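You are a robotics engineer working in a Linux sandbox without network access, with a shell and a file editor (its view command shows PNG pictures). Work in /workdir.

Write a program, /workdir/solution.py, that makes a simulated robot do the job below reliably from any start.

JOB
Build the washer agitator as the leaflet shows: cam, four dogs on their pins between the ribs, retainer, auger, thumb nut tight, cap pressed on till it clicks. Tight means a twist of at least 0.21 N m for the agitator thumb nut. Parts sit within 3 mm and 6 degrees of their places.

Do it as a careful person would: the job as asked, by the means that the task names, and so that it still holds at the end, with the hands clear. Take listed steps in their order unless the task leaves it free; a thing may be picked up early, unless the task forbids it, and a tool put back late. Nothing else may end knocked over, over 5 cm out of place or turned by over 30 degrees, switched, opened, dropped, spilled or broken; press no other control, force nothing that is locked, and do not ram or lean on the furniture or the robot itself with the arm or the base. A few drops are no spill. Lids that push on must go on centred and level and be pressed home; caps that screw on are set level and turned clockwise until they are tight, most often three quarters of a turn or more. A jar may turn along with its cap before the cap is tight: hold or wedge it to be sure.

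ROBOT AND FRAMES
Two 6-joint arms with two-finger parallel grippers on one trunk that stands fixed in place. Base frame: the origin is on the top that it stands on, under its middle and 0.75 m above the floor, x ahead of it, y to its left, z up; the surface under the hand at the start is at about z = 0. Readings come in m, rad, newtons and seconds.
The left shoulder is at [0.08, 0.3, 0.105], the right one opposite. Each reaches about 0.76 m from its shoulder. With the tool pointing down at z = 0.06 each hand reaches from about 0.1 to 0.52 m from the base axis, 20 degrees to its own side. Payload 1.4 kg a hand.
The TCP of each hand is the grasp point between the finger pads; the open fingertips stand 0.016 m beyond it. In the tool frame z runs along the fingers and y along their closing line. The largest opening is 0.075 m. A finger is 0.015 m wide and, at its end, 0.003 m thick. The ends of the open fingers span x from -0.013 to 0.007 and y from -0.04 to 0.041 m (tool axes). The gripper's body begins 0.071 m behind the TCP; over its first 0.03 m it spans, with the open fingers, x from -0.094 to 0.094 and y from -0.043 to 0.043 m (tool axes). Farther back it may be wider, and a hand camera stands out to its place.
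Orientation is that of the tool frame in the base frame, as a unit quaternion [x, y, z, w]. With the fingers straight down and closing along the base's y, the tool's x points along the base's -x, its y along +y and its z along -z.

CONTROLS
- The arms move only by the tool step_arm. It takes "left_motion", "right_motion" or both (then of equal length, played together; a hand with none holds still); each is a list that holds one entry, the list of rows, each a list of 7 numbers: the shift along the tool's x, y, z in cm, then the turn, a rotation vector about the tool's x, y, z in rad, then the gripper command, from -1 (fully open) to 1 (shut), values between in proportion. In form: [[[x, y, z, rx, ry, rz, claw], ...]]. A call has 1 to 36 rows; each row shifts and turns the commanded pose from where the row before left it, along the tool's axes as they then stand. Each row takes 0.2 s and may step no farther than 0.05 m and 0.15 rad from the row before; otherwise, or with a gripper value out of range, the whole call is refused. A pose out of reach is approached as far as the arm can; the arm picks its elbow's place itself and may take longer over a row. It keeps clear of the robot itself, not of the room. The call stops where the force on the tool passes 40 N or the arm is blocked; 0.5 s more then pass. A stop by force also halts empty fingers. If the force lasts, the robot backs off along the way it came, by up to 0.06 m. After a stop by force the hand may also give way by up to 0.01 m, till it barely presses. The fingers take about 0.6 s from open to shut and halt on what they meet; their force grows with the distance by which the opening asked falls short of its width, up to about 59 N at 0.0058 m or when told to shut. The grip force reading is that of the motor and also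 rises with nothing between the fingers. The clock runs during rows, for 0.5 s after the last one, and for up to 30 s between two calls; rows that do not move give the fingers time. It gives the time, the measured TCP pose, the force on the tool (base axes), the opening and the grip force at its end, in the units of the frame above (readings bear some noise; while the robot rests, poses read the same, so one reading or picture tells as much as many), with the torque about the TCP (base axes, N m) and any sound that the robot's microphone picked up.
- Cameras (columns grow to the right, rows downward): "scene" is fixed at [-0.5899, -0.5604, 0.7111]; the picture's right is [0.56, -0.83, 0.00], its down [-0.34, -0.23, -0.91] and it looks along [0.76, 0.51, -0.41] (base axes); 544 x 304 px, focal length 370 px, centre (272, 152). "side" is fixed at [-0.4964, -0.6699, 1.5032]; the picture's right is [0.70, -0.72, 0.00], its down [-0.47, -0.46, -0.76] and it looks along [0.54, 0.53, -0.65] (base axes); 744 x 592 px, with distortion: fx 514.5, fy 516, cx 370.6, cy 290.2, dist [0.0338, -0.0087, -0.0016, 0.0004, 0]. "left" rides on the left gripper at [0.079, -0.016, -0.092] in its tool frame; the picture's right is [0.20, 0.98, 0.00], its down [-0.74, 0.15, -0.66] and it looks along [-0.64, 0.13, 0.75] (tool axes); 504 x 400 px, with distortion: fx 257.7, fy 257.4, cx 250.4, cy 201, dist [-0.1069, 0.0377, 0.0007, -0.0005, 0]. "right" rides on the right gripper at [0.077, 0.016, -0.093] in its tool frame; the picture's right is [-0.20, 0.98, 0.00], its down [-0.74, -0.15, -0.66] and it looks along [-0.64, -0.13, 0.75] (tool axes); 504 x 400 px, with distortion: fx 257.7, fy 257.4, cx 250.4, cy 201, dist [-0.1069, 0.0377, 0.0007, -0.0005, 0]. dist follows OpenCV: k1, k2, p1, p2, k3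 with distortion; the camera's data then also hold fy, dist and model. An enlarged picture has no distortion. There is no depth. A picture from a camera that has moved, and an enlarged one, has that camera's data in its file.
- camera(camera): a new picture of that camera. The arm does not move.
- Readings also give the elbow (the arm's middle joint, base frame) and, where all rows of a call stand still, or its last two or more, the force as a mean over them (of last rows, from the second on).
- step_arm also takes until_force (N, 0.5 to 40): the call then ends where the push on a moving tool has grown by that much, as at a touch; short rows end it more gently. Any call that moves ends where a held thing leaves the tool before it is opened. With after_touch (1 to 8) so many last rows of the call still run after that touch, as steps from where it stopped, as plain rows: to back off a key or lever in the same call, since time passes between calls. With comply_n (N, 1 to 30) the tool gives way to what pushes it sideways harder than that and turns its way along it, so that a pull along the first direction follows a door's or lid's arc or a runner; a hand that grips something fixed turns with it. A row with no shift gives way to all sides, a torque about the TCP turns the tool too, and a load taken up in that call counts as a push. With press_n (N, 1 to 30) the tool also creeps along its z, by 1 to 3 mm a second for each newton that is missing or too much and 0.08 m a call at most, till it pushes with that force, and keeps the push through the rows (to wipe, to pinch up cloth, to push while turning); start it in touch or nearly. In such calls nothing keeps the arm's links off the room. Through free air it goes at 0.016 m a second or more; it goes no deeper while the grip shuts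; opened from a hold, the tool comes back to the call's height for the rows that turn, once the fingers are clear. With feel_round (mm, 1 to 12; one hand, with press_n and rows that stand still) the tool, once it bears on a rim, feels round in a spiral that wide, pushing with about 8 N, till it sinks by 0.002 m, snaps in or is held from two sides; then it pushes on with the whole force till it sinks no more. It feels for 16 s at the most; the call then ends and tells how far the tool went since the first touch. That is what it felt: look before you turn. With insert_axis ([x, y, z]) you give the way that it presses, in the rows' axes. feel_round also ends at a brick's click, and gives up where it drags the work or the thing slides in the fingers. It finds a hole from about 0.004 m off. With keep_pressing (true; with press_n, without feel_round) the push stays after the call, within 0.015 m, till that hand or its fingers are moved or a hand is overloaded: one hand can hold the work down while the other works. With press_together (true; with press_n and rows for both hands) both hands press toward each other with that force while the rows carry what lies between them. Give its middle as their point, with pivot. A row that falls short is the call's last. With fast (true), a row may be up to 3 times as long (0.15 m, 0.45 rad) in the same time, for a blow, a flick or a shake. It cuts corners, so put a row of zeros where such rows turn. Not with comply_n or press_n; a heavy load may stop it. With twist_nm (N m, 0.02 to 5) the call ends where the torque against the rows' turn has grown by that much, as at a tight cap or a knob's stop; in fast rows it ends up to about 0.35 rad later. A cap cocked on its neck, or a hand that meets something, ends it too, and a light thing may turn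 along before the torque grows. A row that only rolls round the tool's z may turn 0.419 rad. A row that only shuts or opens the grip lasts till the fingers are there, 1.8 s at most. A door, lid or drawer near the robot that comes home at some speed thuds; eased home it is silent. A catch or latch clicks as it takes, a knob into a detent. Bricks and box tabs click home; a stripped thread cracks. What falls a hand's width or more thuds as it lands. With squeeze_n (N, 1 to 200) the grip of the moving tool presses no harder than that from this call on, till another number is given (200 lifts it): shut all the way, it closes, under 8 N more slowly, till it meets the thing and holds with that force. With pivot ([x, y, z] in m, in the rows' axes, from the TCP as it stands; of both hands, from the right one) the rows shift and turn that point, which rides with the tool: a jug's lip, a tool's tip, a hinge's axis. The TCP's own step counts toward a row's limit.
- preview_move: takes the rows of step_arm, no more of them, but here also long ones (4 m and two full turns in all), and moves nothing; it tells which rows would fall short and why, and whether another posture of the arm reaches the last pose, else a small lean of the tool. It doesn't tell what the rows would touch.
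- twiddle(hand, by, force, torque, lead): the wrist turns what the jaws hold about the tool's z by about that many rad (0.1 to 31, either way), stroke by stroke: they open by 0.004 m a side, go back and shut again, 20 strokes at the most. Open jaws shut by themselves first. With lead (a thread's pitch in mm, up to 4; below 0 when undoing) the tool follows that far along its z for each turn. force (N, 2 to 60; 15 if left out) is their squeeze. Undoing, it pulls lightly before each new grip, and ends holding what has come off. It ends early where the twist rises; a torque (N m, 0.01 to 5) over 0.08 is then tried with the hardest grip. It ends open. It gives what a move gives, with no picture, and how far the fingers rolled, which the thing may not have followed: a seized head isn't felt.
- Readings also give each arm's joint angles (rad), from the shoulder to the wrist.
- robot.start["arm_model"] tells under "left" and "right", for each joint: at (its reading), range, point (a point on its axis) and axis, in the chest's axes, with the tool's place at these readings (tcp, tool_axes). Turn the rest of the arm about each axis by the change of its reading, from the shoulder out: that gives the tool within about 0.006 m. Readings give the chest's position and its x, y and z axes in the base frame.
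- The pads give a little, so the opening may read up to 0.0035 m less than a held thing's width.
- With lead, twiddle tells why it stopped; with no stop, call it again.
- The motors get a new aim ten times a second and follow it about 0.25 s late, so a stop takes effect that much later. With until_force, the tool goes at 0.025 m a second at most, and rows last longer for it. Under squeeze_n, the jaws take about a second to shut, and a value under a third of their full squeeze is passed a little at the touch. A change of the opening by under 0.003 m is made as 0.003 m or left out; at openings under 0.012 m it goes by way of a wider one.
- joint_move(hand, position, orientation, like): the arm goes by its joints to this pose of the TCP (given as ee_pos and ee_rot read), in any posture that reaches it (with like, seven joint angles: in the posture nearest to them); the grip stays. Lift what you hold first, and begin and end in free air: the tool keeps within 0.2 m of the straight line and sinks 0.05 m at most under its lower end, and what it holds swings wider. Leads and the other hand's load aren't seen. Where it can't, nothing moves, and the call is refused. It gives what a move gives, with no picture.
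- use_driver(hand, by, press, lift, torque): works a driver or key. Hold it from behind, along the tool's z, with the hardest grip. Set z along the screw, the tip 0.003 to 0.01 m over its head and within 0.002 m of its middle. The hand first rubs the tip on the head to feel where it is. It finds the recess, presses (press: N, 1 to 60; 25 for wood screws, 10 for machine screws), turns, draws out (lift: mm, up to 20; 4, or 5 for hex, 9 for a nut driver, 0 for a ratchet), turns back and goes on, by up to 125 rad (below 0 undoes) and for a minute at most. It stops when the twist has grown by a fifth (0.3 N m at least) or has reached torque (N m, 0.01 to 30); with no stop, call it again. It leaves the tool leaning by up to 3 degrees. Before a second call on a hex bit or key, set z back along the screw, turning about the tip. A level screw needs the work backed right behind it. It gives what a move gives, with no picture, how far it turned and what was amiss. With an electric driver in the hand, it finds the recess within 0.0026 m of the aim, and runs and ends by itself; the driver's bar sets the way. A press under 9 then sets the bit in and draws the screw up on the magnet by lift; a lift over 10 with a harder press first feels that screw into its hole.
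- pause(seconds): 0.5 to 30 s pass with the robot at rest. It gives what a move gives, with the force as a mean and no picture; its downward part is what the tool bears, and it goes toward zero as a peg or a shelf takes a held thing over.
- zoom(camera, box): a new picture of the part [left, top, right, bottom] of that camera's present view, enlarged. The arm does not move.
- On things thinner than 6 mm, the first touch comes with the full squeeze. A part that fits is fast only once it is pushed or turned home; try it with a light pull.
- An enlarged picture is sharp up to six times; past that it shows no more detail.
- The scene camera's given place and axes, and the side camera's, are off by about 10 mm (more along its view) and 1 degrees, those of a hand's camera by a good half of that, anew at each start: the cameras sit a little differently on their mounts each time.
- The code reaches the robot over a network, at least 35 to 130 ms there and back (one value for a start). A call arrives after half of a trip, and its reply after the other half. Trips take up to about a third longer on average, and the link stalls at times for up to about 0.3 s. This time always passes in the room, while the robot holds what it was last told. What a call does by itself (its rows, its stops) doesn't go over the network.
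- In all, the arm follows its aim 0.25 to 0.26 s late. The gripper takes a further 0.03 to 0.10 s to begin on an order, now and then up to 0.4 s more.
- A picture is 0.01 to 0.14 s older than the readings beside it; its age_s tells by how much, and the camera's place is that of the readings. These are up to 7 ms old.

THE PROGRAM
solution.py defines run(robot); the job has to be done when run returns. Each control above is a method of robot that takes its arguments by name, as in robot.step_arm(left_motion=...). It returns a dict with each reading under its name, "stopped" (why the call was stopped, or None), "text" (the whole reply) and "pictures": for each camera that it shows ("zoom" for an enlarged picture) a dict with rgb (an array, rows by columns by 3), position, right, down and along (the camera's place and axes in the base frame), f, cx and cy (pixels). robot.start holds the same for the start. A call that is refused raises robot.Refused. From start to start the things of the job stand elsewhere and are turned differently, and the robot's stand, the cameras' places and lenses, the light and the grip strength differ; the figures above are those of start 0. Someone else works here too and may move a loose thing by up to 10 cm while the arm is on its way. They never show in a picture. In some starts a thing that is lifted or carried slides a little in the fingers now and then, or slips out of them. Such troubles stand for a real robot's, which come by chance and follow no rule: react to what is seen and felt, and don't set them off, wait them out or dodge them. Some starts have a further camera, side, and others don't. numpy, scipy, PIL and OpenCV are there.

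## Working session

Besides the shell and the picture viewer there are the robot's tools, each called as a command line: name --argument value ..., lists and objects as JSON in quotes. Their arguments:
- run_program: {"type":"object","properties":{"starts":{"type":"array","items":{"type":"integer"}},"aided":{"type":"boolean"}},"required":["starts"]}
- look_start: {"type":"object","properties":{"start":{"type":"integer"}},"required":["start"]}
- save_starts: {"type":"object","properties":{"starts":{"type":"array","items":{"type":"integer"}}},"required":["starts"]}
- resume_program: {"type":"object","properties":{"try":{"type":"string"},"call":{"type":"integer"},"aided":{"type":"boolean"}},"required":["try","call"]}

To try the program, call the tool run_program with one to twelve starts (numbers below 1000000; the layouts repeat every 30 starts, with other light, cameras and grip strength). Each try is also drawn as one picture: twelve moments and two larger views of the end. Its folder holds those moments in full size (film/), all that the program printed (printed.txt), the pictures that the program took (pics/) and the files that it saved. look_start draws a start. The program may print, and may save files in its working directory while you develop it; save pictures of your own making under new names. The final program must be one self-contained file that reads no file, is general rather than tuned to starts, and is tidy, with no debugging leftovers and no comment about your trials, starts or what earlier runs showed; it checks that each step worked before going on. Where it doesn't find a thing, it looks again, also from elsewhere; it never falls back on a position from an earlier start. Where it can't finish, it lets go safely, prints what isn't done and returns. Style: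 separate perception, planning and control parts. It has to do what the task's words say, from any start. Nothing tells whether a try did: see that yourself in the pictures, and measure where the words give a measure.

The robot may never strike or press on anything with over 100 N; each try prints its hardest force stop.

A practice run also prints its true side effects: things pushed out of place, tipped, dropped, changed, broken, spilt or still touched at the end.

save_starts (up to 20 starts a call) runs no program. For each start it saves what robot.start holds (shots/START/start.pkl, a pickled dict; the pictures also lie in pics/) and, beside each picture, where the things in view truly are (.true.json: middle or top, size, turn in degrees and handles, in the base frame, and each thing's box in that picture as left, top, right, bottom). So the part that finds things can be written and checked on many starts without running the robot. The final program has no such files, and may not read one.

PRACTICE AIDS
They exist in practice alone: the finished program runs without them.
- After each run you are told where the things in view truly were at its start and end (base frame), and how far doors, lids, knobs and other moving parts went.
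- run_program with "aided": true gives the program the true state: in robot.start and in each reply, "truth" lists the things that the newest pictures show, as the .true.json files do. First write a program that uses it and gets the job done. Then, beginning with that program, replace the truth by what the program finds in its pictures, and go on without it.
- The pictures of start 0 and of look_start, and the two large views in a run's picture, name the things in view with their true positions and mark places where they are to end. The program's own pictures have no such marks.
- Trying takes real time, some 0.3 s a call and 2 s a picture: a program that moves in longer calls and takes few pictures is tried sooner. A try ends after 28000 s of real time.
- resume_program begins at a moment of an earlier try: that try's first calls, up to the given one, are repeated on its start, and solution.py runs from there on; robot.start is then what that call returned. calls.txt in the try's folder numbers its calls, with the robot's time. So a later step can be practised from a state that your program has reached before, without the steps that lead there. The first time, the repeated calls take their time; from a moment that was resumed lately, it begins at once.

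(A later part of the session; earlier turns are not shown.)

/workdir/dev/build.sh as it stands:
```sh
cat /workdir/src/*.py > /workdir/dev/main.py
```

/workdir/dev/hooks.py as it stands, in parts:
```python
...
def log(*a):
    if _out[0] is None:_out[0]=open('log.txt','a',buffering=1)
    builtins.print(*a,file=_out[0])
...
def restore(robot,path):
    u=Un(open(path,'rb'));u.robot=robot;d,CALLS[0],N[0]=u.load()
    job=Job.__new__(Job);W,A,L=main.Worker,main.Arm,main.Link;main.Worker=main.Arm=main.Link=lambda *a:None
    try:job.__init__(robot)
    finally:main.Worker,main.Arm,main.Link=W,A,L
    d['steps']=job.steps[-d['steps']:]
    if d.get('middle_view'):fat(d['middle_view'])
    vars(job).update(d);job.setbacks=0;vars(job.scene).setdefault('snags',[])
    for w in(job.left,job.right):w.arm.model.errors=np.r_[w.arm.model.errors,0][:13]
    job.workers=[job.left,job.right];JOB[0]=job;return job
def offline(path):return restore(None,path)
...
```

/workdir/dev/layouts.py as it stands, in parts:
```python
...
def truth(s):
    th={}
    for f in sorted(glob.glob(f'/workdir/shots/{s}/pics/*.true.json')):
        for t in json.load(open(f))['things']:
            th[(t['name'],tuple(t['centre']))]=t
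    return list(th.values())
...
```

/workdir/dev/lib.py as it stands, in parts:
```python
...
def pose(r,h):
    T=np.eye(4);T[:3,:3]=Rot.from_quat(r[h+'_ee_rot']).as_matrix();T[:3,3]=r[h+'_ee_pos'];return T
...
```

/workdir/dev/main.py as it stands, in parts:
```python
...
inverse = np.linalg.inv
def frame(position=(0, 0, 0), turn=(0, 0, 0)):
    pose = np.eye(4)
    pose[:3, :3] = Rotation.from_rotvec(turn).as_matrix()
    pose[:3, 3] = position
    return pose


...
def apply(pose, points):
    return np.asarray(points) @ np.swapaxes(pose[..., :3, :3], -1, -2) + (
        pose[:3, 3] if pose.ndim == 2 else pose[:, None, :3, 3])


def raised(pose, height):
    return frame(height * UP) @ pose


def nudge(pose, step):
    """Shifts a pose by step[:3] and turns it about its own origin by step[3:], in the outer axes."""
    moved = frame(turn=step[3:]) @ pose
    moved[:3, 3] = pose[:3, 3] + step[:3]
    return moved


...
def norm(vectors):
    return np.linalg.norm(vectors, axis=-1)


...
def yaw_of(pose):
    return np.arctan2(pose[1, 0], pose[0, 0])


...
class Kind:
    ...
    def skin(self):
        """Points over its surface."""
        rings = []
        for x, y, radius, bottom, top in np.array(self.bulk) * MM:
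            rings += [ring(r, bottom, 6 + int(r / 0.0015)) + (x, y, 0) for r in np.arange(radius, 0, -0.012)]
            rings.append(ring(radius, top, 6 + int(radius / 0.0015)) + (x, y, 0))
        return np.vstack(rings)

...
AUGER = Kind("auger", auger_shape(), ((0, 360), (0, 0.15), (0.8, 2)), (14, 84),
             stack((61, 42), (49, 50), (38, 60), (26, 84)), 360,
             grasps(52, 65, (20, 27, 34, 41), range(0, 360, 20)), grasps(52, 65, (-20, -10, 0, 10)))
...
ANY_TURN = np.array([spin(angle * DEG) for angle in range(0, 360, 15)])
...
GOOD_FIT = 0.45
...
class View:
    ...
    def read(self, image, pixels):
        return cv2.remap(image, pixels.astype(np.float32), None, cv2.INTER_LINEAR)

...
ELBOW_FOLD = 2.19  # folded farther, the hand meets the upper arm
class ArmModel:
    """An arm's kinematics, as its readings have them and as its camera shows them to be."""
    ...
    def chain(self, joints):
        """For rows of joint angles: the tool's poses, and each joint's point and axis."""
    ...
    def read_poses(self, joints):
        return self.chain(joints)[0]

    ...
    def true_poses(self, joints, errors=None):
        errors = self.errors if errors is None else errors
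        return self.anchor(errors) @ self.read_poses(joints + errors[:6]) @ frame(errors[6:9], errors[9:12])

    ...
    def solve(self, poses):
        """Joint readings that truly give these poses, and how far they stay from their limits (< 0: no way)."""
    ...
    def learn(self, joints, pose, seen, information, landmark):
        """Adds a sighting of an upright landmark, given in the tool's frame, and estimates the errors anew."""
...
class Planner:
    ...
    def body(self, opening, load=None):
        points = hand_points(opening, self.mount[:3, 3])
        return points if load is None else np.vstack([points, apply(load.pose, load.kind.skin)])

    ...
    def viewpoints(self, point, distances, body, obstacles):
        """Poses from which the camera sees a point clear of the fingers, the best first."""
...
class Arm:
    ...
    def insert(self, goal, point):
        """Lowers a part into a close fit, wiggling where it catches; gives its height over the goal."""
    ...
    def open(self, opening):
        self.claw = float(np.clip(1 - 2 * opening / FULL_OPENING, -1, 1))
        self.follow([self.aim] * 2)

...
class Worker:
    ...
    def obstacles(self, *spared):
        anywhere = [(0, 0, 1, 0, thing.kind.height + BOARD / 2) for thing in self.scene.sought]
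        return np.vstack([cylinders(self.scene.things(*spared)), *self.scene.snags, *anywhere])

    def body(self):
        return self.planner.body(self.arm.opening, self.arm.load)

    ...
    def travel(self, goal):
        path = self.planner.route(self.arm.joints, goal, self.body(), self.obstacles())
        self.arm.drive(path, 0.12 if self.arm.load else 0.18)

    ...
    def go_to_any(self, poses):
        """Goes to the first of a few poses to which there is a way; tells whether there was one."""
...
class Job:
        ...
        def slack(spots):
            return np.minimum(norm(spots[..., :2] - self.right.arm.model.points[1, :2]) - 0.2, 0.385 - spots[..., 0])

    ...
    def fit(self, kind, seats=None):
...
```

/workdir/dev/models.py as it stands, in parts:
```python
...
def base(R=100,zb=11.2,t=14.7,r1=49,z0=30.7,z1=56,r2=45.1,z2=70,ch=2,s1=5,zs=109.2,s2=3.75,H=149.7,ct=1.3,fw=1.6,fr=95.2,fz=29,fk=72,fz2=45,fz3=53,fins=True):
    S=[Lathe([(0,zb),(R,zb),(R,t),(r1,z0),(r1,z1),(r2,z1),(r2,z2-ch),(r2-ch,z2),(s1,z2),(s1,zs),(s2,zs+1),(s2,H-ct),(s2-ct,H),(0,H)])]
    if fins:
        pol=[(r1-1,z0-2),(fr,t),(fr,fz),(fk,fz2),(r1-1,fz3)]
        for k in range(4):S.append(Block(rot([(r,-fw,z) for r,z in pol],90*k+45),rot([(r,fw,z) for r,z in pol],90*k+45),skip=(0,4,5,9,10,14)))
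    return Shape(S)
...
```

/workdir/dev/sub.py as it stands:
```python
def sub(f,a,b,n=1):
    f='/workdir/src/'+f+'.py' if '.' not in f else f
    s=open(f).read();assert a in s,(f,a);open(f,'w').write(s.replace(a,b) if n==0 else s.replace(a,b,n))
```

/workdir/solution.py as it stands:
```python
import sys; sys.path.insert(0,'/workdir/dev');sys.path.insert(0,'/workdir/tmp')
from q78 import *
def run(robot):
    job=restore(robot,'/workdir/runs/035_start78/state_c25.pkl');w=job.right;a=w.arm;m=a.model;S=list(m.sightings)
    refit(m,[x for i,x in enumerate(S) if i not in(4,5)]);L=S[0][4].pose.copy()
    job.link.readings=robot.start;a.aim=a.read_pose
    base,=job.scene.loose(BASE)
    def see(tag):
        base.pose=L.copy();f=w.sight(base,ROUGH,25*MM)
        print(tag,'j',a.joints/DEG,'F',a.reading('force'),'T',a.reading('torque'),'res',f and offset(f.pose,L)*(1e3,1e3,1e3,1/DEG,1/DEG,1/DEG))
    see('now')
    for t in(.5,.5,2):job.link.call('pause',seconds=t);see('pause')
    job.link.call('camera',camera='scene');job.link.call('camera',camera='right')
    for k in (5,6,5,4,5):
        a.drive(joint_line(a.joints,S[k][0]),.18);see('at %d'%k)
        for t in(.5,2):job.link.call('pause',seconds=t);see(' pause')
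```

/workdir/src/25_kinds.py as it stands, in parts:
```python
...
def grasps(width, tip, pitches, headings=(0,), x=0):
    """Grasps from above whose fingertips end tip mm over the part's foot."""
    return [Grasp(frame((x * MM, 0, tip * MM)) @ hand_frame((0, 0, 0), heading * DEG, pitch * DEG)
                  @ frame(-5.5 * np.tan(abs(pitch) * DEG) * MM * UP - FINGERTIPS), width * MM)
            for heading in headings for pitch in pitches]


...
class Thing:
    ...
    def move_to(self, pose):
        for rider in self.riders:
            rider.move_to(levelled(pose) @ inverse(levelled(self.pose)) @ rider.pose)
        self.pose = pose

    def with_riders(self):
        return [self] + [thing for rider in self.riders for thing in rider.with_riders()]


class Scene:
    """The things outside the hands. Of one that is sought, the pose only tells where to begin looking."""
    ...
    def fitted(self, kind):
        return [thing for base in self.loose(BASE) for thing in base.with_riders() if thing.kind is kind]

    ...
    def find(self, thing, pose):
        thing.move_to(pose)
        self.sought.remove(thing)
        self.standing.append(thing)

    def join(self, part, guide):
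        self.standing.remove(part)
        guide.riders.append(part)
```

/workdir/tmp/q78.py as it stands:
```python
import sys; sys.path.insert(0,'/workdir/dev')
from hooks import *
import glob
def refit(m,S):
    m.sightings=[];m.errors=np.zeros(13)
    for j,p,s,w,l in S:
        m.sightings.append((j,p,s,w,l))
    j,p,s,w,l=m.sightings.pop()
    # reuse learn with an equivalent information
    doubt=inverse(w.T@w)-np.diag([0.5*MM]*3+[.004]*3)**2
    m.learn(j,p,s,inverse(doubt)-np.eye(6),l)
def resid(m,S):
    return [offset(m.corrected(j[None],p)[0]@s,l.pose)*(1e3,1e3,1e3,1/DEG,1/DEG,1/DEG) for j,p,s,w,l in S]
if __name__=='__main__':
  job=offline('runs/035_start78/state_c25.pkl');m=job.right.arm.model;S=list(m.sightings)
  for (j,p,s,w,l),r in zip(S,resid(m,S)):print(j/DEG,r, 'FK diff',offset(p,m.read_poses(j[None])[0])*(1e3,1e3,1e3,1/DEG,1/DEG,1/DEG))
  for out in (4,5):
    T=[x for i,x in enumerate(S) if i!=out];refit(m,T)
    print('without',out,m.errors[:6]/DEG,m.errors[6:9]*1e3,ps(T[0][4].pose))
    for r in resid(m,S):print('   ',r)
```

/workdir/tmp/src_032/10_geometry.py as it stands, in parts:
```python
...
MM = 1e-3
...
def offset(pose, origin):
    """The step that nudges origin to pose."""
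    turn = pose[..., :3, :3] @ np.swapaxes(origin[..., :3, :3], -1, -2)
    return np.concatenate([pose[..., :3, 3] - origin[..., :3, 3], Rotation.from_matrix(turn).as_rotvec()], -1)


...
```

```bash
cd /workdir; cat dev/mc.py | head -60; cat dev/errfit.py | head -40; cat dev/layouts.py; sed -n 1,75p src/30_vision.py
```

```text
"""offline feasibility of the plans over the layouts, with things moved"""
import sys;sys.path.insert(0,'/workdir/dev')
import main;from main import *
import hooks,layouts,time
rng=np.random.default_rng(int(sys.argv[2]) if len(sys.argv)>2 else 0)
NAMES={'agitator base':BASE,'agitator cam':CAM,'agitator dog':DOG,'dog retainer':RETAINER,'agitator auger':AUGER,'agitator thumb nut':NUT,'agitator cap':CAP}
class Bare:
    def __init__(s,T):s.R=[t for t in T if 'board' in t['name'] or 'leaflet' in t['name']];s.base=[t for t in T if t['name']=='agitator base'][0]['centre'][:2]
    def share_of_colour(s,c,P):
        ok=norm(P[...,:2]-s.base)>.1
        for t in s.R:
            q=(P-t['centre'])@spin(t['yaw']*DEG)[:3,:3];ok&=~((abs(q[...,0])<t['size'][0]/2)&(abs(q[...,1])<t['size'][1]/2))
        return ok.mean(1)
def place(job,thing):
    """a mover's displacement that keeps clear of other things"""
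    for _ in range(200):
        d=rng.uniform(.04,.1)*ring(1,0,360)[rng.integers(360)];p=thing.pose[:3,3]+d
        R=norm(thing.kind.skin[:,:2]).max()
        others=[t for t in job.scene.things() if t not in thing.with_riders()]
        c=clearance(np.array([frame(p)]),np.array([.01*UP]),cylinders(others))[0]
        b=job.middle_view.base;job.middle_view.base=(9,9);sh=job.middle_view.share_of_colour(0,p[None,None]+ring(R,0,16))[0];job.middle_view.base=b
        if (c>R+.005 or c>=.0999 and R>.09) and (sh==1 or sh==0 and thing.kind is not BASE) and .13<p[0]<.45:
            p[2]=0 if sh==1 else BOARD;thing.move_to(frame(p,(yaw_of(thing.pose)+rng.uniform(-.4,.4))*UP));return
def fake(job,events):
    def take(w,thing,options,goals,lift):
        if job.pending and job.pending[0] is thing.kind and (job.pending[1] or w is job.right):
            job.pending=None;place(job,thing);events.append('moved %s %s'%(thing.kind.name,hooks.ps(thing.pose)));raise Setback('moved')
        m,g,turn=w.planner.transfer(thing,options,goals,lift,w.obstacles(thing))
        if g is None:raise Setback('no grasp '+thing.kind.name+hooks.ps(thing.pose))
        if options is not thing.kind.grasps:events.append('spare %s %s w%.0f p%.0f'%(w.arm.hand[0],thing.kind.name,g.width*1e3,180-tilt_of(g.tool)/DEG))
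        job.scene.standing.remove(thing);w.arm.load=Thing(thing.kind,inverse(g.tool));w.arm.link.readings[w.arm.hand+'_opening']=g.width
    def put_down(w,goals):
        t=Thing(w.arm.load.kind,goals[w.best_goal(goals,HOVER)]);w.arm.load=None;job.scene.standing.append(t);return t
    def thread_on(w,guide,seats,fitting):
        seat=seats[w.best_goal(levelled(guide.pose)@seats,fitting.clear)];w.put=levelled(guide.pose)@seat;return seat
    def release(w):
        t=Thing(w.arm.load.kind,w.put);w.arm.load=None;job.scene.standing.append(t);return t
    def turn_cam(w,cam,angle):
        g,a,b=w.widest_arc(cam.pose[:3,3],HUB_GRASPS)
        if a-b<abs(angle):events.append('camarc %.0f'%((a-b)/DEG))
        cam.move_to(cam.pose@spin(np.clip(angle,b-a,a-b)));events.append('turn')
    def screw(w,nut):
        g,a,b=w.widest_arc(nut.pose[:3,3],NUT.grasps)
        if a-b<120*DEG:events.append('nutarc %.0f p%.0f'%((a-b)/DEG,180-tilt_of(g.tool)/DEG))
    def start_thread(w,a,seats):thread_on(w,a,seats,FITTINGS[NUT]);return release(w)
    W=main.Worker
    W.take,W.put_down,W.thread_on,W.release,W.turn_cam,W.start_thread=take,put_down,thread_on,release,turn_cam,start_thread
    W.screw_home=screw
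    def shift(w,base,step):base.move_to(frame(step)@base.pose);events.append('shift %s'%(step*1e3))
    W.shift_base=shift
    W.let_go=W.check_seat=W.park=W.press_home=lambda *a:None
def trial(s,mode):
    job=hooks.offline('/workdir/runs/026_start2/state_c53.pkl');T=layouts.truth(s);job.scene.standing[:]=[];job.middle_view=Bare(T)
    for w in job.workers:w.arm.model.errors=rng.normal(size=13)*ArmModel.DOUBT*.7
    for t in T:
        k=NAMES.get(t['name'])
        if k:
            p=frame((*t['centre'][:2],t['foot_top_z'][0]),t['yaw']*DEG*UP)
            job.scene.standing.append(Thing(k,p@frame((-.0066,0,0)) if k is DOG else p))
    ev=[];job.pending=None
import sys; sys.path.insert(0,'/workdir/dev')
from dims import *
from scipy.optimize import least_squares
np.set_printoptions(suppress=True,linewidth=200,precision=2)
obs=pickle.load(open('tmp/obs.pkl','rb'))
def gravity(k,q):
    T,pts,axs=k.chain(q)
    # point masses: mid upper arm, elbow, mid forearm, wrist, hand
    M=[(1,(pts[1]+pts[2])/2,.8),(2,(pts[2]+pts[3])/2,.7),(3,(pts[3]+pts[4])/2,.4),(4,pts[5],.35),(5,apply(T,[-.03,0,-.085]),.7)]
    tau=np.zeros(6)
    for j,p,m in M:
        for i in range(j+1):tau[i]+=axs[i]@np.cross(p-pts[i],[0,0,-9.81*m])
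    return tau
for s in(0,7):
  st,O=obs[s]
  for h in('left','right'):
    k=Kin(st,h);D=[o for o in O if o['h']==h and o['score']>.45]
    names=sorted({o['name'] for o in D})
    print(s,h,len(D),names,np.round([o['score'] for o in D],2))
    for o in D:
        o['tau']=gravity(k,o['q']);o['F']=k.fk(o['q'])
        o['dq']=k.ik(o['cmd'],o['q'])[0]-o['q']
    print('fk-read',np.std([diff(o['F'],o['read']) for o in D],0)*1e3,np.mean([diff(o['F'],o['read']) for o in D],0)*1e3)
    def res(x,mode,raw=False):
        R=[]
        for o in D:
            dq=x[:6].copy()
            if 'g' in mode:dq+=x[6:12]*o['tau']
            if 'b' in mode:dq+=x[12:18]*np.tanh(o['tau']/.05)
            true=k.fk(o['q']+dq)@inv(o['F'])@o['read']
            if 'm' in mode:true=true@frame(x[18:21],x[21:24])
            i=names.index(o['name']);Tw=bump(o['Tw'],np.r_[x[24+3*i:26+3*i],0,0,0,x[26+3*i]])
            Tp=o['tool']@inv(true)@Tw;e=diff(Tp,o['T'])
            C=np.linalg.inv(o['H']+np.eye(6))+np.diag([.0003**2]*3+[.002**2]*3)
            R.append(e if raw else np.linalg.cholesky(np.linalg.inv(C)).T@e)
        if raw:return np.array(R)
        sd=np.r_[[.05]*6,[.05]*6,[.02]*6,[.001]*3,[.006]*3,[.0004,.0004,.006]*len(names)]
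        return np.r_[np.ravel(R),x/sd]
    for mode in('o','om','ogm','ogbm'):
        r=least_squares(res,np.zeros(24+3*len(names)),args=(mode,),loss='soft_l1',x_scale=.01);x=r.x;E=res(x,mode,True)
import json,glob,pickle
import numpy as np
def truth(s):
    th={}
    for f in sorted(glob.glob(f'/workdir/shots/{s}/pics/*.true.json')):
        for t in json.load(open(f))['things']:
            th[(t['name'],tuple(t['centre']))]=t
    return list(th.values())
if __name__=='__main__':
  for s in range(30):
    T=truth(s)
    st=pickle.load(open(f'shots/{s}/start.pkl','rb'))
    g=lambda n:[ (t['centre'][0],t['centre'][1],int(t.get('yaw',0))) for t in T if t['name']==n]
    print(s,'side' in st['pictures'],np.round(st['left_ee_pos'][:2],2),np.round(st['right_ee_pos'][:2],2),'base',g('agitator base'),'dogb',g('dog parts board'),'augb',g('auger parts board'),'spray',g('spray bottle'),'leaf',g('washing machine agitator leaflet'),len(g('agitator dog')))
    szs={(t['name'],tuple(t.get('size',[])),t.get('tilt')) for t in T if 'agit' in t['name'] or 'dog' in t['name']}
    if s==0: s0=szs
    if szs-s0: print('   ',szs-s0)
  print({t['name'] for s in range(30) for t in truth(s)})
# ======================================================================================
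# Perception: fitting shapes to pictures
# ======================================================================================

Fit = namedtuple("Fit", "pose score support information")  # the share of its edges that show; how much they explain
GOOD_FIT = 0.45
SURE_FIT = 0.58  # needed where neither the place nor the attitude is known
PLACES = grid(np.arange(0.03, 0.56, 0.036), np.arange(-0.72, 0.73, 0.036), (0,))  # on the table, to be searched

ATTITUDES = np.array([frame(turn=tilt * DEG * axis) for tilt in (0, 16, 34, 62, 90, 118, 155, 180)
                      for axis in ring(1, 0, max(1, round(20 * np.sin(tilt * DEG))))])


class View:
    """An undistorted picture, its camera's pose, and covers: (shape, pose) of what may hide things."""

    def __init__(self, picture, camera, covers=()):
        self.camera, self.covers = camera, list(covers)
        self.focal = picture["f"]
        self.centre = np.array([picture["cx"], picture["cy"]]) - 0.5
        self.rgb = np.asarray(picture["rgb"], np.float32) / 255
        if "dist" in picture:
            given, wanted = (np.array([[self.focal, 0, self.centre[0]], [0, fy, self.centre[1]], [0, 0, 1]])
                             for fy in (picture["fy"], self.focal))
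            self.rgb = cv2.undistort(self.rgb, given, np.array(picture["dist"], float), None, wanted)
        self.lab = cv2.cvtColor(self.rgb, cv2.COLOR_RGB2Lab)
        self.size = np.array(self.rgb.shape[1::-1])

    def seen_from(self, origin):
        """The same view, with all poses given in another frame."""
        view = copy.copy(self)
        view.camera = inverse(origin) @ self.camera
        view.covers = [(shape, inverse(origin) @ pose) for shape, pose in self.covers]
        return view

    def behind(self, things):
        """The same view, in which these things hide what lies behind them."""
        view = copy.copy(self)
        view.covers = self.covers + [(thing.kind.shape, thing.pose) for thing in things]
        return view

    def reduced(self, scale):
        """The same view in a smaller picture."""
        rgb = cv2.resize(self.rgb, None, fx=scale, fy=scale, interpolation=cv2.INTER_AREA)
        cx, cy = (self.centre + 0.5) * scale
        return View({"rgb": 255 * rgb, "f": self.focal * scale, "cx": cx, "cy": cy}, self.camera, self.covers)

    def local(self, points):
        return (points - self.camera[:3, 3]) @ self.camera[:3, :3]

    def pixels(self, points):
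        local = self.local(points)
        return self.focal * local[..., :2] / np.maximum(local[..., 2:], MM) + self.centre

    def pixel_size(self, point):
        return max(self.local(point)[2], 0.02) / self.focal

    def read(self, image, pixels):
        return cv2.remap(image, pixels.astype(np.float32), None, cv2.INTER_LINEAR)

    def shows(self, points, own=()):
        pixels = self.pixels(points)
        shown = np.all((pixels > 4) & (pixels < self.size - 5), 1)
        for shape, pose in [*own, *self.covers]:
            back = inverse(pose)
            for piece in shape:
                shown[shown] = ~piece.hides(apply(back, points[shown]), apply(back, self.camera[:3, 3]))
        return shown

    def overlooks(self, places, marks):
        """For each place: whether all marks round it show, from near and steeply enough to tell a thing there."""
        rays = self.camera[:3, 3] - places
        good = (unit(rays)[:, 2] > 0.55) & (norm(rays) < 0.48)
        good[good] = self.shows((places[good, None] + marks).reshape(-1, 3)).reshape(-1, len(marks)).all(1)
        return good
```

```bash
cd /workdir; cat > tmp/calsim.py <<'E'
import sys; sys.path.insert(0,'/workdir/dev');sys.path.insert(0,'/workdir/tmp')
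from q78 import *
import layouts
def gravity(m,q):
    T,P,A=m.chain(q[None]);T,pts,axs=T[0],P[0],A[0]
    M=[(1,(pts[1]+pts[2])/2,.8),(2,(pts[2]+pts[3])/2,.7),(3,(pts[3]+pts[4])/2,.4),(4,pts[5],.35),(5,apply(T,[-.03,0,-.085]),.7)]
    tau=np.zeros(6)
    for j,p,ms in M:
        for i in range(j+1):tau[i]+=axs[i]@np.cross(p-pts[i],[0,0,-9.81*ms])
    return tau
job=offline('runs/035_start77/state_c%s.pkl'%sorted(int(f.split('_c')[-1][:-4]) for f in __import__('glob').glob('runs/035_start77/state_c*'))[1])
w=job.right;m=w.arm.model;S0=list(m.sightings)
W0=S0[2][3];info=inverse(inverse(W0.T@W0)-np.diag([0.5*MM]*3+[.004]*3)**2)
def trial(p,seed,lean,dists):
    rng=np.random.default_rng(seed);E=rng.normal(size=13)*ArmModel.DOUBT*np.r_[[.8]*6,[.4]*3,[.6]*3,.3];comp=np.r_[0,.2,.7,.5,1,1]*DEG*rng.uniform(.5,1.5,6)
    g0=gravity(m,m.home)
    def true(j):return m.true_poses((j+comp*(gravity(m,j)-g0))[None],E)[0]
    m.errors=np.zeros(13);m.sightings=[];m.limits[1,0]=lean*DEG
    B=frame((*p,0));base=Thing(BASE,B.copy());job.scene.standing[:]=[base];job.scene.sought[:]=[t for t in Scene().sought if t.kind is not BASE]
    L=Thing(BASE,B.copy());post=[];body=w.planner.body(.075);n=0
    j=S0[0][0]
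    for i in range(7):
        if i:
            poses=w.planner.viewpoints(base.middle,BASE.radius+np.array(dists),body,w.obstacles());n=len(poses)
            if not n:return 0,99,99
            J=m.solve(poses)[0];j=J[norm((J[:,None]-np.array(post))*(2,1,1,2,2,.7)).min(1).argmax()]
        post.append(j);seen=nudge(inverse(true(j))@B,rng.normal(size=6)*np.r_[[.4*MM]*3,[.003]*3]);est=m.true_poses(j[None])[0]@seen
        L.pose=frame((*est[:2,3],0),yaw_of(est)*UP);m.learn(j,m.read_poses(j[None])[0],seen,info,L);base.pose=L.pose
    # where the base seems to be from working postures
    tools=np.array([base.pose@raised(s,.072+.03)@g.tool for s in ANY_TURN[::3]@DOG_SEATS[0] for g in DOG.grasps[:1]]+[raised(base.pose,.165)@ANY_TURN[k]@CAM.grasps[2].tool for k in range(0,24,3)])
    J,room=m.solve(tools);J=J[room>.03]
    P=np.array([(m.true_poses(j[None])[0]@inverse(true(j))@raised(B,.1))[:3,3] for j in J])
    return n,norm(P-raised(base.pose,.1)[:3,3]).max()*1e3,norm(P[:,None]-P).max()*1e3
if __name__=='__main__':
  bases=sorted([[t for t in layouts.truth(s) if t['name']=='agitator base'][0]['centre'][:2] for s in range(30)],key=lambda p:norm(np.array(p)-(.06,-.3)))
  for p in [(.19,-.19),*bases[:3],bases[6],bases[15],bases[-1]]:
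    out=[]
    for lean,d in((-88,(.14,.18,.22)),(-50,(.14,.18,.22)),(-50,(.10,.14,.18,.22)),(-50,(.06,.10,.14,.18,.22))):
        r=np.array([trial(p,s,lean,d) for s in range(4)]);out.append('n%3d %4.1f %4.1f'%(r[:,0].min(),r[:,1].mean(),r[:,2].mean()))
    print(p,round(norm(np.array(p)-(.06,-.3)),3),' | '.join(out),flush=True)
E
time python3 tmp/calsim.py
```

```text
(0.19, -0.19) 0.17 n  0 99.0 99.0 | n  0 99.0 99.0 | n  1  1.4  1.2 | n 12  1.4  1.6
[0.217, -0.161] 0.21 n  1  2.4  1.4 | n  0 50.8 50.6 | n  8  2.2  2.0 | n 26  1.0  1.0
[0.177, -0.109] 0.224 n  1  3.8  2.9 | n  1  3.8  2.9 | n  8  1.3  1.4 | n 27  0.9  1.2
[0.217, -0.131] 0.231 n  2  3.0  2.4 | n  2  3.0  2.4 | n 11  1.9  1.9 | n 32  0.9  1.1
[0.254, -0.152] 0.244 n  4  3.1  2.7 | n  4  3.1  2.7 | n 17  2.3  2.3 | n 42  1.2  1.3
[0.205, -0.094] 0.252 n  4  3.1  2.4 | n  4  2.9  2.5 | n 18  2.0  1.9 | n 38  1.1  1.3
[0.321, -0.104] 0.326 n 19  4.1  3.0 | n 18  4.7  3.7 | n 35  2.7  2.4 | n 61  2.8  2.7
real	1m16.451s
user	1m16.069s
sys	0m0.093s
```

```bash
cd /workdir; cat > tmp/q2.py <<'E'
import re,glob,numpy as np
for kind,tag,end in(('base','find the base','find the parts'),('cam','find the parts','fit the cam')):
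  R=[]
  for f in sorted(glob.glob('runs/03[0135]*/log.txt')+glob.glob('runs/029*/log.txt')):
    L=open(f).read();L=L[L.find(tag):];L=L[:L.find('calibrate [')]
    ds=[np.linalg.norm([float(v) for v in x.split()]) for x in re.findall(r'sight %s 0\.[4-9]\d \(.*?\) d \[(.*?)\]'%kind,L)]
    if len(ds)==8:R.append(ds[2:])
  R=np.array(R);print(kind,len(R),np.median(R,0).round(1),np.percentile(R,90,0).round(1),R.max(0).round(1))
E
python3 tmp/q2.py; grep -n "ELBOW_FOLD" src/*.py; sed -n 60,100p dev/mc.py
```

```text
base 57 [6.3 1.3 1.3 1.  1.1 1. ] [14.5  2.9  3.1  4.8  3.3  2.5] [24.2 36.2 23.1 23.1 22.3 21.3]
cam 59 [5.2 2.4 1.7 1.3 1.  1. ] [9.8 3.9 2.7 2.4 1.7 1.8] [12.1  6.9  4.9  3.   2.5  3.1]
src/40_model.py:6:ELBOW_FOLD = 2.19  # folded farther, the hand meets the upper arm
src/40_model.py:17:        self.limits[2, 1] = ELBOW_FOLD
    ev=[];job.pending=None
    if mode=='base':b,=job.scene.loose(BASE);place(job,b);job.middle_view.base=b.pose[:2,3];ev.append('base '+hooks.ps(b.pose))
    elif mode=='part':job.pending=([CAM,DOG,DOG,RETAINER,AUGER,NUT,CAP][rng.integers(7)],rng.integers(2))
    fake(job,ev)
    for name,step in job.steps:
        if 'dog' in name and not job.scene.loose(DOG):continue
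        for n in range(2):
            try:job.place_base();step();break
            except Setback as e:
                if str(e)!='moved':return ev+['FAIL %s: %s'%(name,e)]
    return ev
if __name__=='__main__':
  for s in (map(int,sys.argv[3:]) if len(sys.argv)>3 else range(30)):
    t=time.time();ev=trial(s,sys.argv[1]);print(s,'%.0fs'%(time.time()-t),'turns',ev.count('turn'),[e for e in ev if e!='turn'],flush=True)
```

```bash
cd /workdir; cat > tmp/edit2.py <<'E'
import sys; sys.path.insert(0,'/workdir/dev')
from sub import sub
sub('40_model','''ELBOW_FOLD = 2.19  # folded farther, the hand meets the upper arm
''','''ELBOW_FOLD = 2.19  # folded farther, the hand meets the upper arm
SHOULDER_LEAN = -0.87  # leant back farther, the wrist comes over the first joint's axis and the arm sways
''')
sub('40_model','self.limits[2, 1] = ELBOW_FOLD','self.limits[1, 0], self.limits[2, 1] = SHOULDER_LEAN, ELBOW_FOLD')
sub('70_skills','''                poses = self.planner.viewpoints(thing.middle, kind.radius + np.array((0.14, 0.18, 0.22)),
                                                self.body(), self.obstacles())
                joints = arm.model.solve(poses)[0]
                novelty = norm((joints[:, None] - np.array(postures)) * (2, 1, 1, 2, 2, 0.7)).min(1)
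                self.travel(poses[novelty.argmax()])
''','''                distances = kind.radius + np.array((0.22, 0.18, 0.14, 0.1, 0.06))[:2 + len(postures)]
                poses = self.planner.viewpoints(thing.middle, distances, self.body(), self.obstacles())
                joints = arm.model.solve(poses)[0]
                novelty = norm((joints[:, None] - np.array(postures)) * (2, 1, 1, 2, 2, 0.7)).min(1)
                self.go_to_any(poses[np.argsort(-novelty)])
''')
sub('70_skills','''from views of one thing in very different postures."""''','''from views of one thing in very different postures, the near ones last."""''')
sub('70_skills','''        if fit.score < GOOD_FIT:
            return None
        thing.move_to(fit.pose)
        return fit

    def sight_anyhow''','''        if fit.score < GOOD_FIT:
            return None
        self.scene.correct(thing, fit.pose)
        return fit

    def sight_anyhow''')
sub('25_kinds','''    def join(self, part, guide):''','''    def correct(self, thing, pose):
        """Gives a thing its measured pose; all that it is built together with shifts along."""
        for root in self.standing:
            if thing in root.with_riders():
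                root.move_to(frame(offset(pose, thing.pose)[:3] * (1, 1, 0)) @ root.pose)
        thing.move_to(pose)

    def join(self, part, guide):''')
sub('80_job','''        if slack(place) < 0 and not self.scene.fitted(AUGER):''','''        if slack(place) < (-8 * MM if base.riders else 0) and not self.scene.fitted(AUGER):''')
E
python3 tmp/edit2.py; sh dev/build.sh; python3 - <<'E'
import sys; sys.path.insert(0,'/workdir/dev')
from hooks import *
job=offline('/workdir/runs/035_start78/state_c25.pkl');m=job.right.arm.model
print(m.solve(np.zeros((0,4,4))))
E
sed -n 60,117p src/10_geometry.py
```

```text
(array([], shape=(0, 6), dtype=float64), array([], dtype=float64))


def nudge(pose, step):
    """Shifts a pose by step[:3] and turns it about its own origin by step[3:], in the outer axes."""
    moved = frame(turn=step[3:]) @ pose
    moved[:3, 3] = pose[:3, 3] + step[:3]
    return moved


def offset(pose, origin):
    """The step that nudges origin to pose."""
    turn = pose[..., :3, :3] @ np.swapaxes(origin[..., :3, :3], -1, -2)
    return np.concatenate([pose[..., :3, 3] - origin[..., :3, 3], Rotation.from_matrix(turn).as_rotvec()], -1)


def norm(vectors):
    return np.linalg.norm(vectors, axis=-1)


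def unit(vectors):
    return vectors / np.maximum(norm(vectors), 1e-12)[..., None]


def apart(a, b):
    """The level distance between two poses."""
    return norm(a[:2, 3] - b[:2, 3])


def yaw_of(pose):
    return np.arctan2(pose[1, 0], pose[0, 0])


def tilt_of(pose):
    return np.arccos(np.clip(pose[2, 2], -1, 1))


def levelled(pose):
    return frame(pose[:3, 3], yaw_of(pose) * UP)


def leans(pose):
    return tilt_of(pose) > 4 * DEG


def resting(pose):
    """The measured pose of a thing on the table, levelled unless it clearly leans."""
    return pose if leans(pose) else levelled(pose)


def ring(radius, height, count):
    angles = np.arange(count) * 2 * np.pi / count
    return np.c_[radius * np.cos(angles), radius * np.sin(angles), np.full(count, height)]


def grid(*axes):
    return np.array(list(itertools.product(*axes)), float)
```

```bash
cd /workdir; cat > tmp/edit3.py <<'E'
import sys; sys.path.insert(0,'/workdir/dev')
from sub import sub
sub('50_planning','''def symmetries(kind):
    return ANY_TURN[::max(1, kind.period // 15)]


''','')
sub('50_planning','symmetries(thing.kind)','thing.kind.symmetries')
sub('25_kinds','''        return self.skin[:, 2].max()
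''','''        return self.skin[:, 2].max()

    @cached_property
    def symmetries(self):
        return ANY_TURN[::max(1, self.period // 15)]
''')
sub('25_kinds','''    def find(self, thing, pose):
        thing.move_to(pose)
''','''    def find(self, thing, pose):
        """Takes a sought thing to stand at a pose, turned as little as its looks allow."""
        thing.move_to(max(pose @ thing.kind.symmetries, key=lambda alike: np.trace(alike @ inverse(thing.pose))))
''')
E
python3 tmp/edit3.py; grep -n "symmetries" src/*.py dev/*.py | grep -v main.py; sh dev/build.sh; python3 - <<'E'
import sys; sys.path.insert(0,'/workdir/dev')
from sub import sub
sub('/workdir/dev/hooks.py','''    for w in(job.left,job.right):w.arm.model.errors=''','''    for w in(job.left,job.right):w.arm.model.limits[1,0]=SHOULDER_LEAN
    for w in(job.left,job.right):w.arm.model.errors=''')
E
(timeout 560 python3 dev/mc.py none 1 0 1 2 3 4 5 6 7 8 9 10 11 12 13 14 19 > tmp/mc_a.txt 2>&1 &  timeout 560 python3 dev/mc.py base 3 0 1 2 3 4 5 6 7 8 9 10 11 12 13 14 19 > tmp/mc_b.txt 2>&1; wait); cat tmp/mc_a.txt tmp/mc_b.txt | cut -c1-220
```

```text
src/25_kinds.py:45:    def symmetries(self):
src/25_kinds.py:176:        thing.move_to(max(pose @ thing.kind.symmetries, key=lambda alike: np.trace(alike @ inverse(thing.pose))))
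src/50_planning.py:150:        pose, turns = resting(thing.pose), thing.kind.symmetries
0 11s turns 2 []
1 10s turns 1 []
2 19s turns 1 ['spare l cam w22 p20', 'spare l retainer w32 p28']
3 11s turns 2 ['shift [10. 30.  0.]']
4 18s turns 1 ['spare l cam w22 p20']
5 10s turns 2 []
6 20s turns 2 []
7 9s turns 2 []
8 15s turns 1 ['spare l cam w22 p20']
9 25s turns 2 []
10 11s turns 1 []
11 11s turns 1 []
12 22s turns 1 ['spare l cam w22 p20']
13 14s turns 2 []
14 22s turns 2 ['spare l cam w22 p20', 'spare r thumb nut w28 p10']
19 12s turns 2 []
0 22s turns 1 ['base (256.6 -37.7 0.0 y80.5 t0.0)']
1 10s turns 2 ['base (266.3 -187.0 0.0 y94.4 t0.0)']
2 18s turns 1 ['base (210.1 -153.8 0.0 y93.4 t0.0)', 'shift [15. 25.  0.]', 'spare l cam w22 p20']
3 11s turns 2 ['base (173.2 -173.6 0.0 y-175.9 t0.0)', 'shift [30. 60.  0.]']
4 18s turns 2 ['base (206.0 -152.0 0.0 y67.3 t0.0)', 'shift [15. 25.  0.]', 'spare l cam w22 p20']
5 10s turns 2 ['base (267.7 -154.6 0.0 y177.3 t0.0)']
6 18s turns 3 ['base (273.0 -79.5 0.0 y-81.3 t0.0)', 'spare l cam w22 p20', 'spare l retainer w32 p10']
7 8s turns 1 ['base (299.1 -121.1 0.0 y-83.3 t0.0)']
8 16s turns 2 ['base (308.2 -150.1 0.0 y67.2 t0.0)', 'spare l cam w22 p20']
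9 35s turns 2 ['base (210.2 -38.3 0.0 y98.8 t0.0)', 'spare l dog w14 p28']
10 11s turns 2 ['base (297.6 -109.0 0.0 y137.1 t0.0)']
11 15s turns 1 ['base (167.7 -92.3 0.0 y-161.1 t0.0)']
12 19s turns 2 ['base (213.8 -127.1 0.0 y99.4 t0.0)', 'spare l cam w22 p20']
13 12s turns 2 ['base (293.0 -41.3 0.0 y-115.7 t0.0)']
14 25s turns 1 ['base (185.5 -153.9 0.0 y174.3 t0.0)', 'shift [20. 40.  0.]', 'spare l cam w22 p20', 'spare l retainer w32 p28', 'spare r thumb nut w28 p10']
19 12s turns 2 ['base (149.1 -141.9 0.0 y150.0 t0.0)', 'shift [25. 45.  0.]']
```

```bash
cd /workdir; printf "import sys; sys.path.insert(0,'/workdir/dev')\nfrom hooks import *\n" > solution.py
```

```text
(no output)
```

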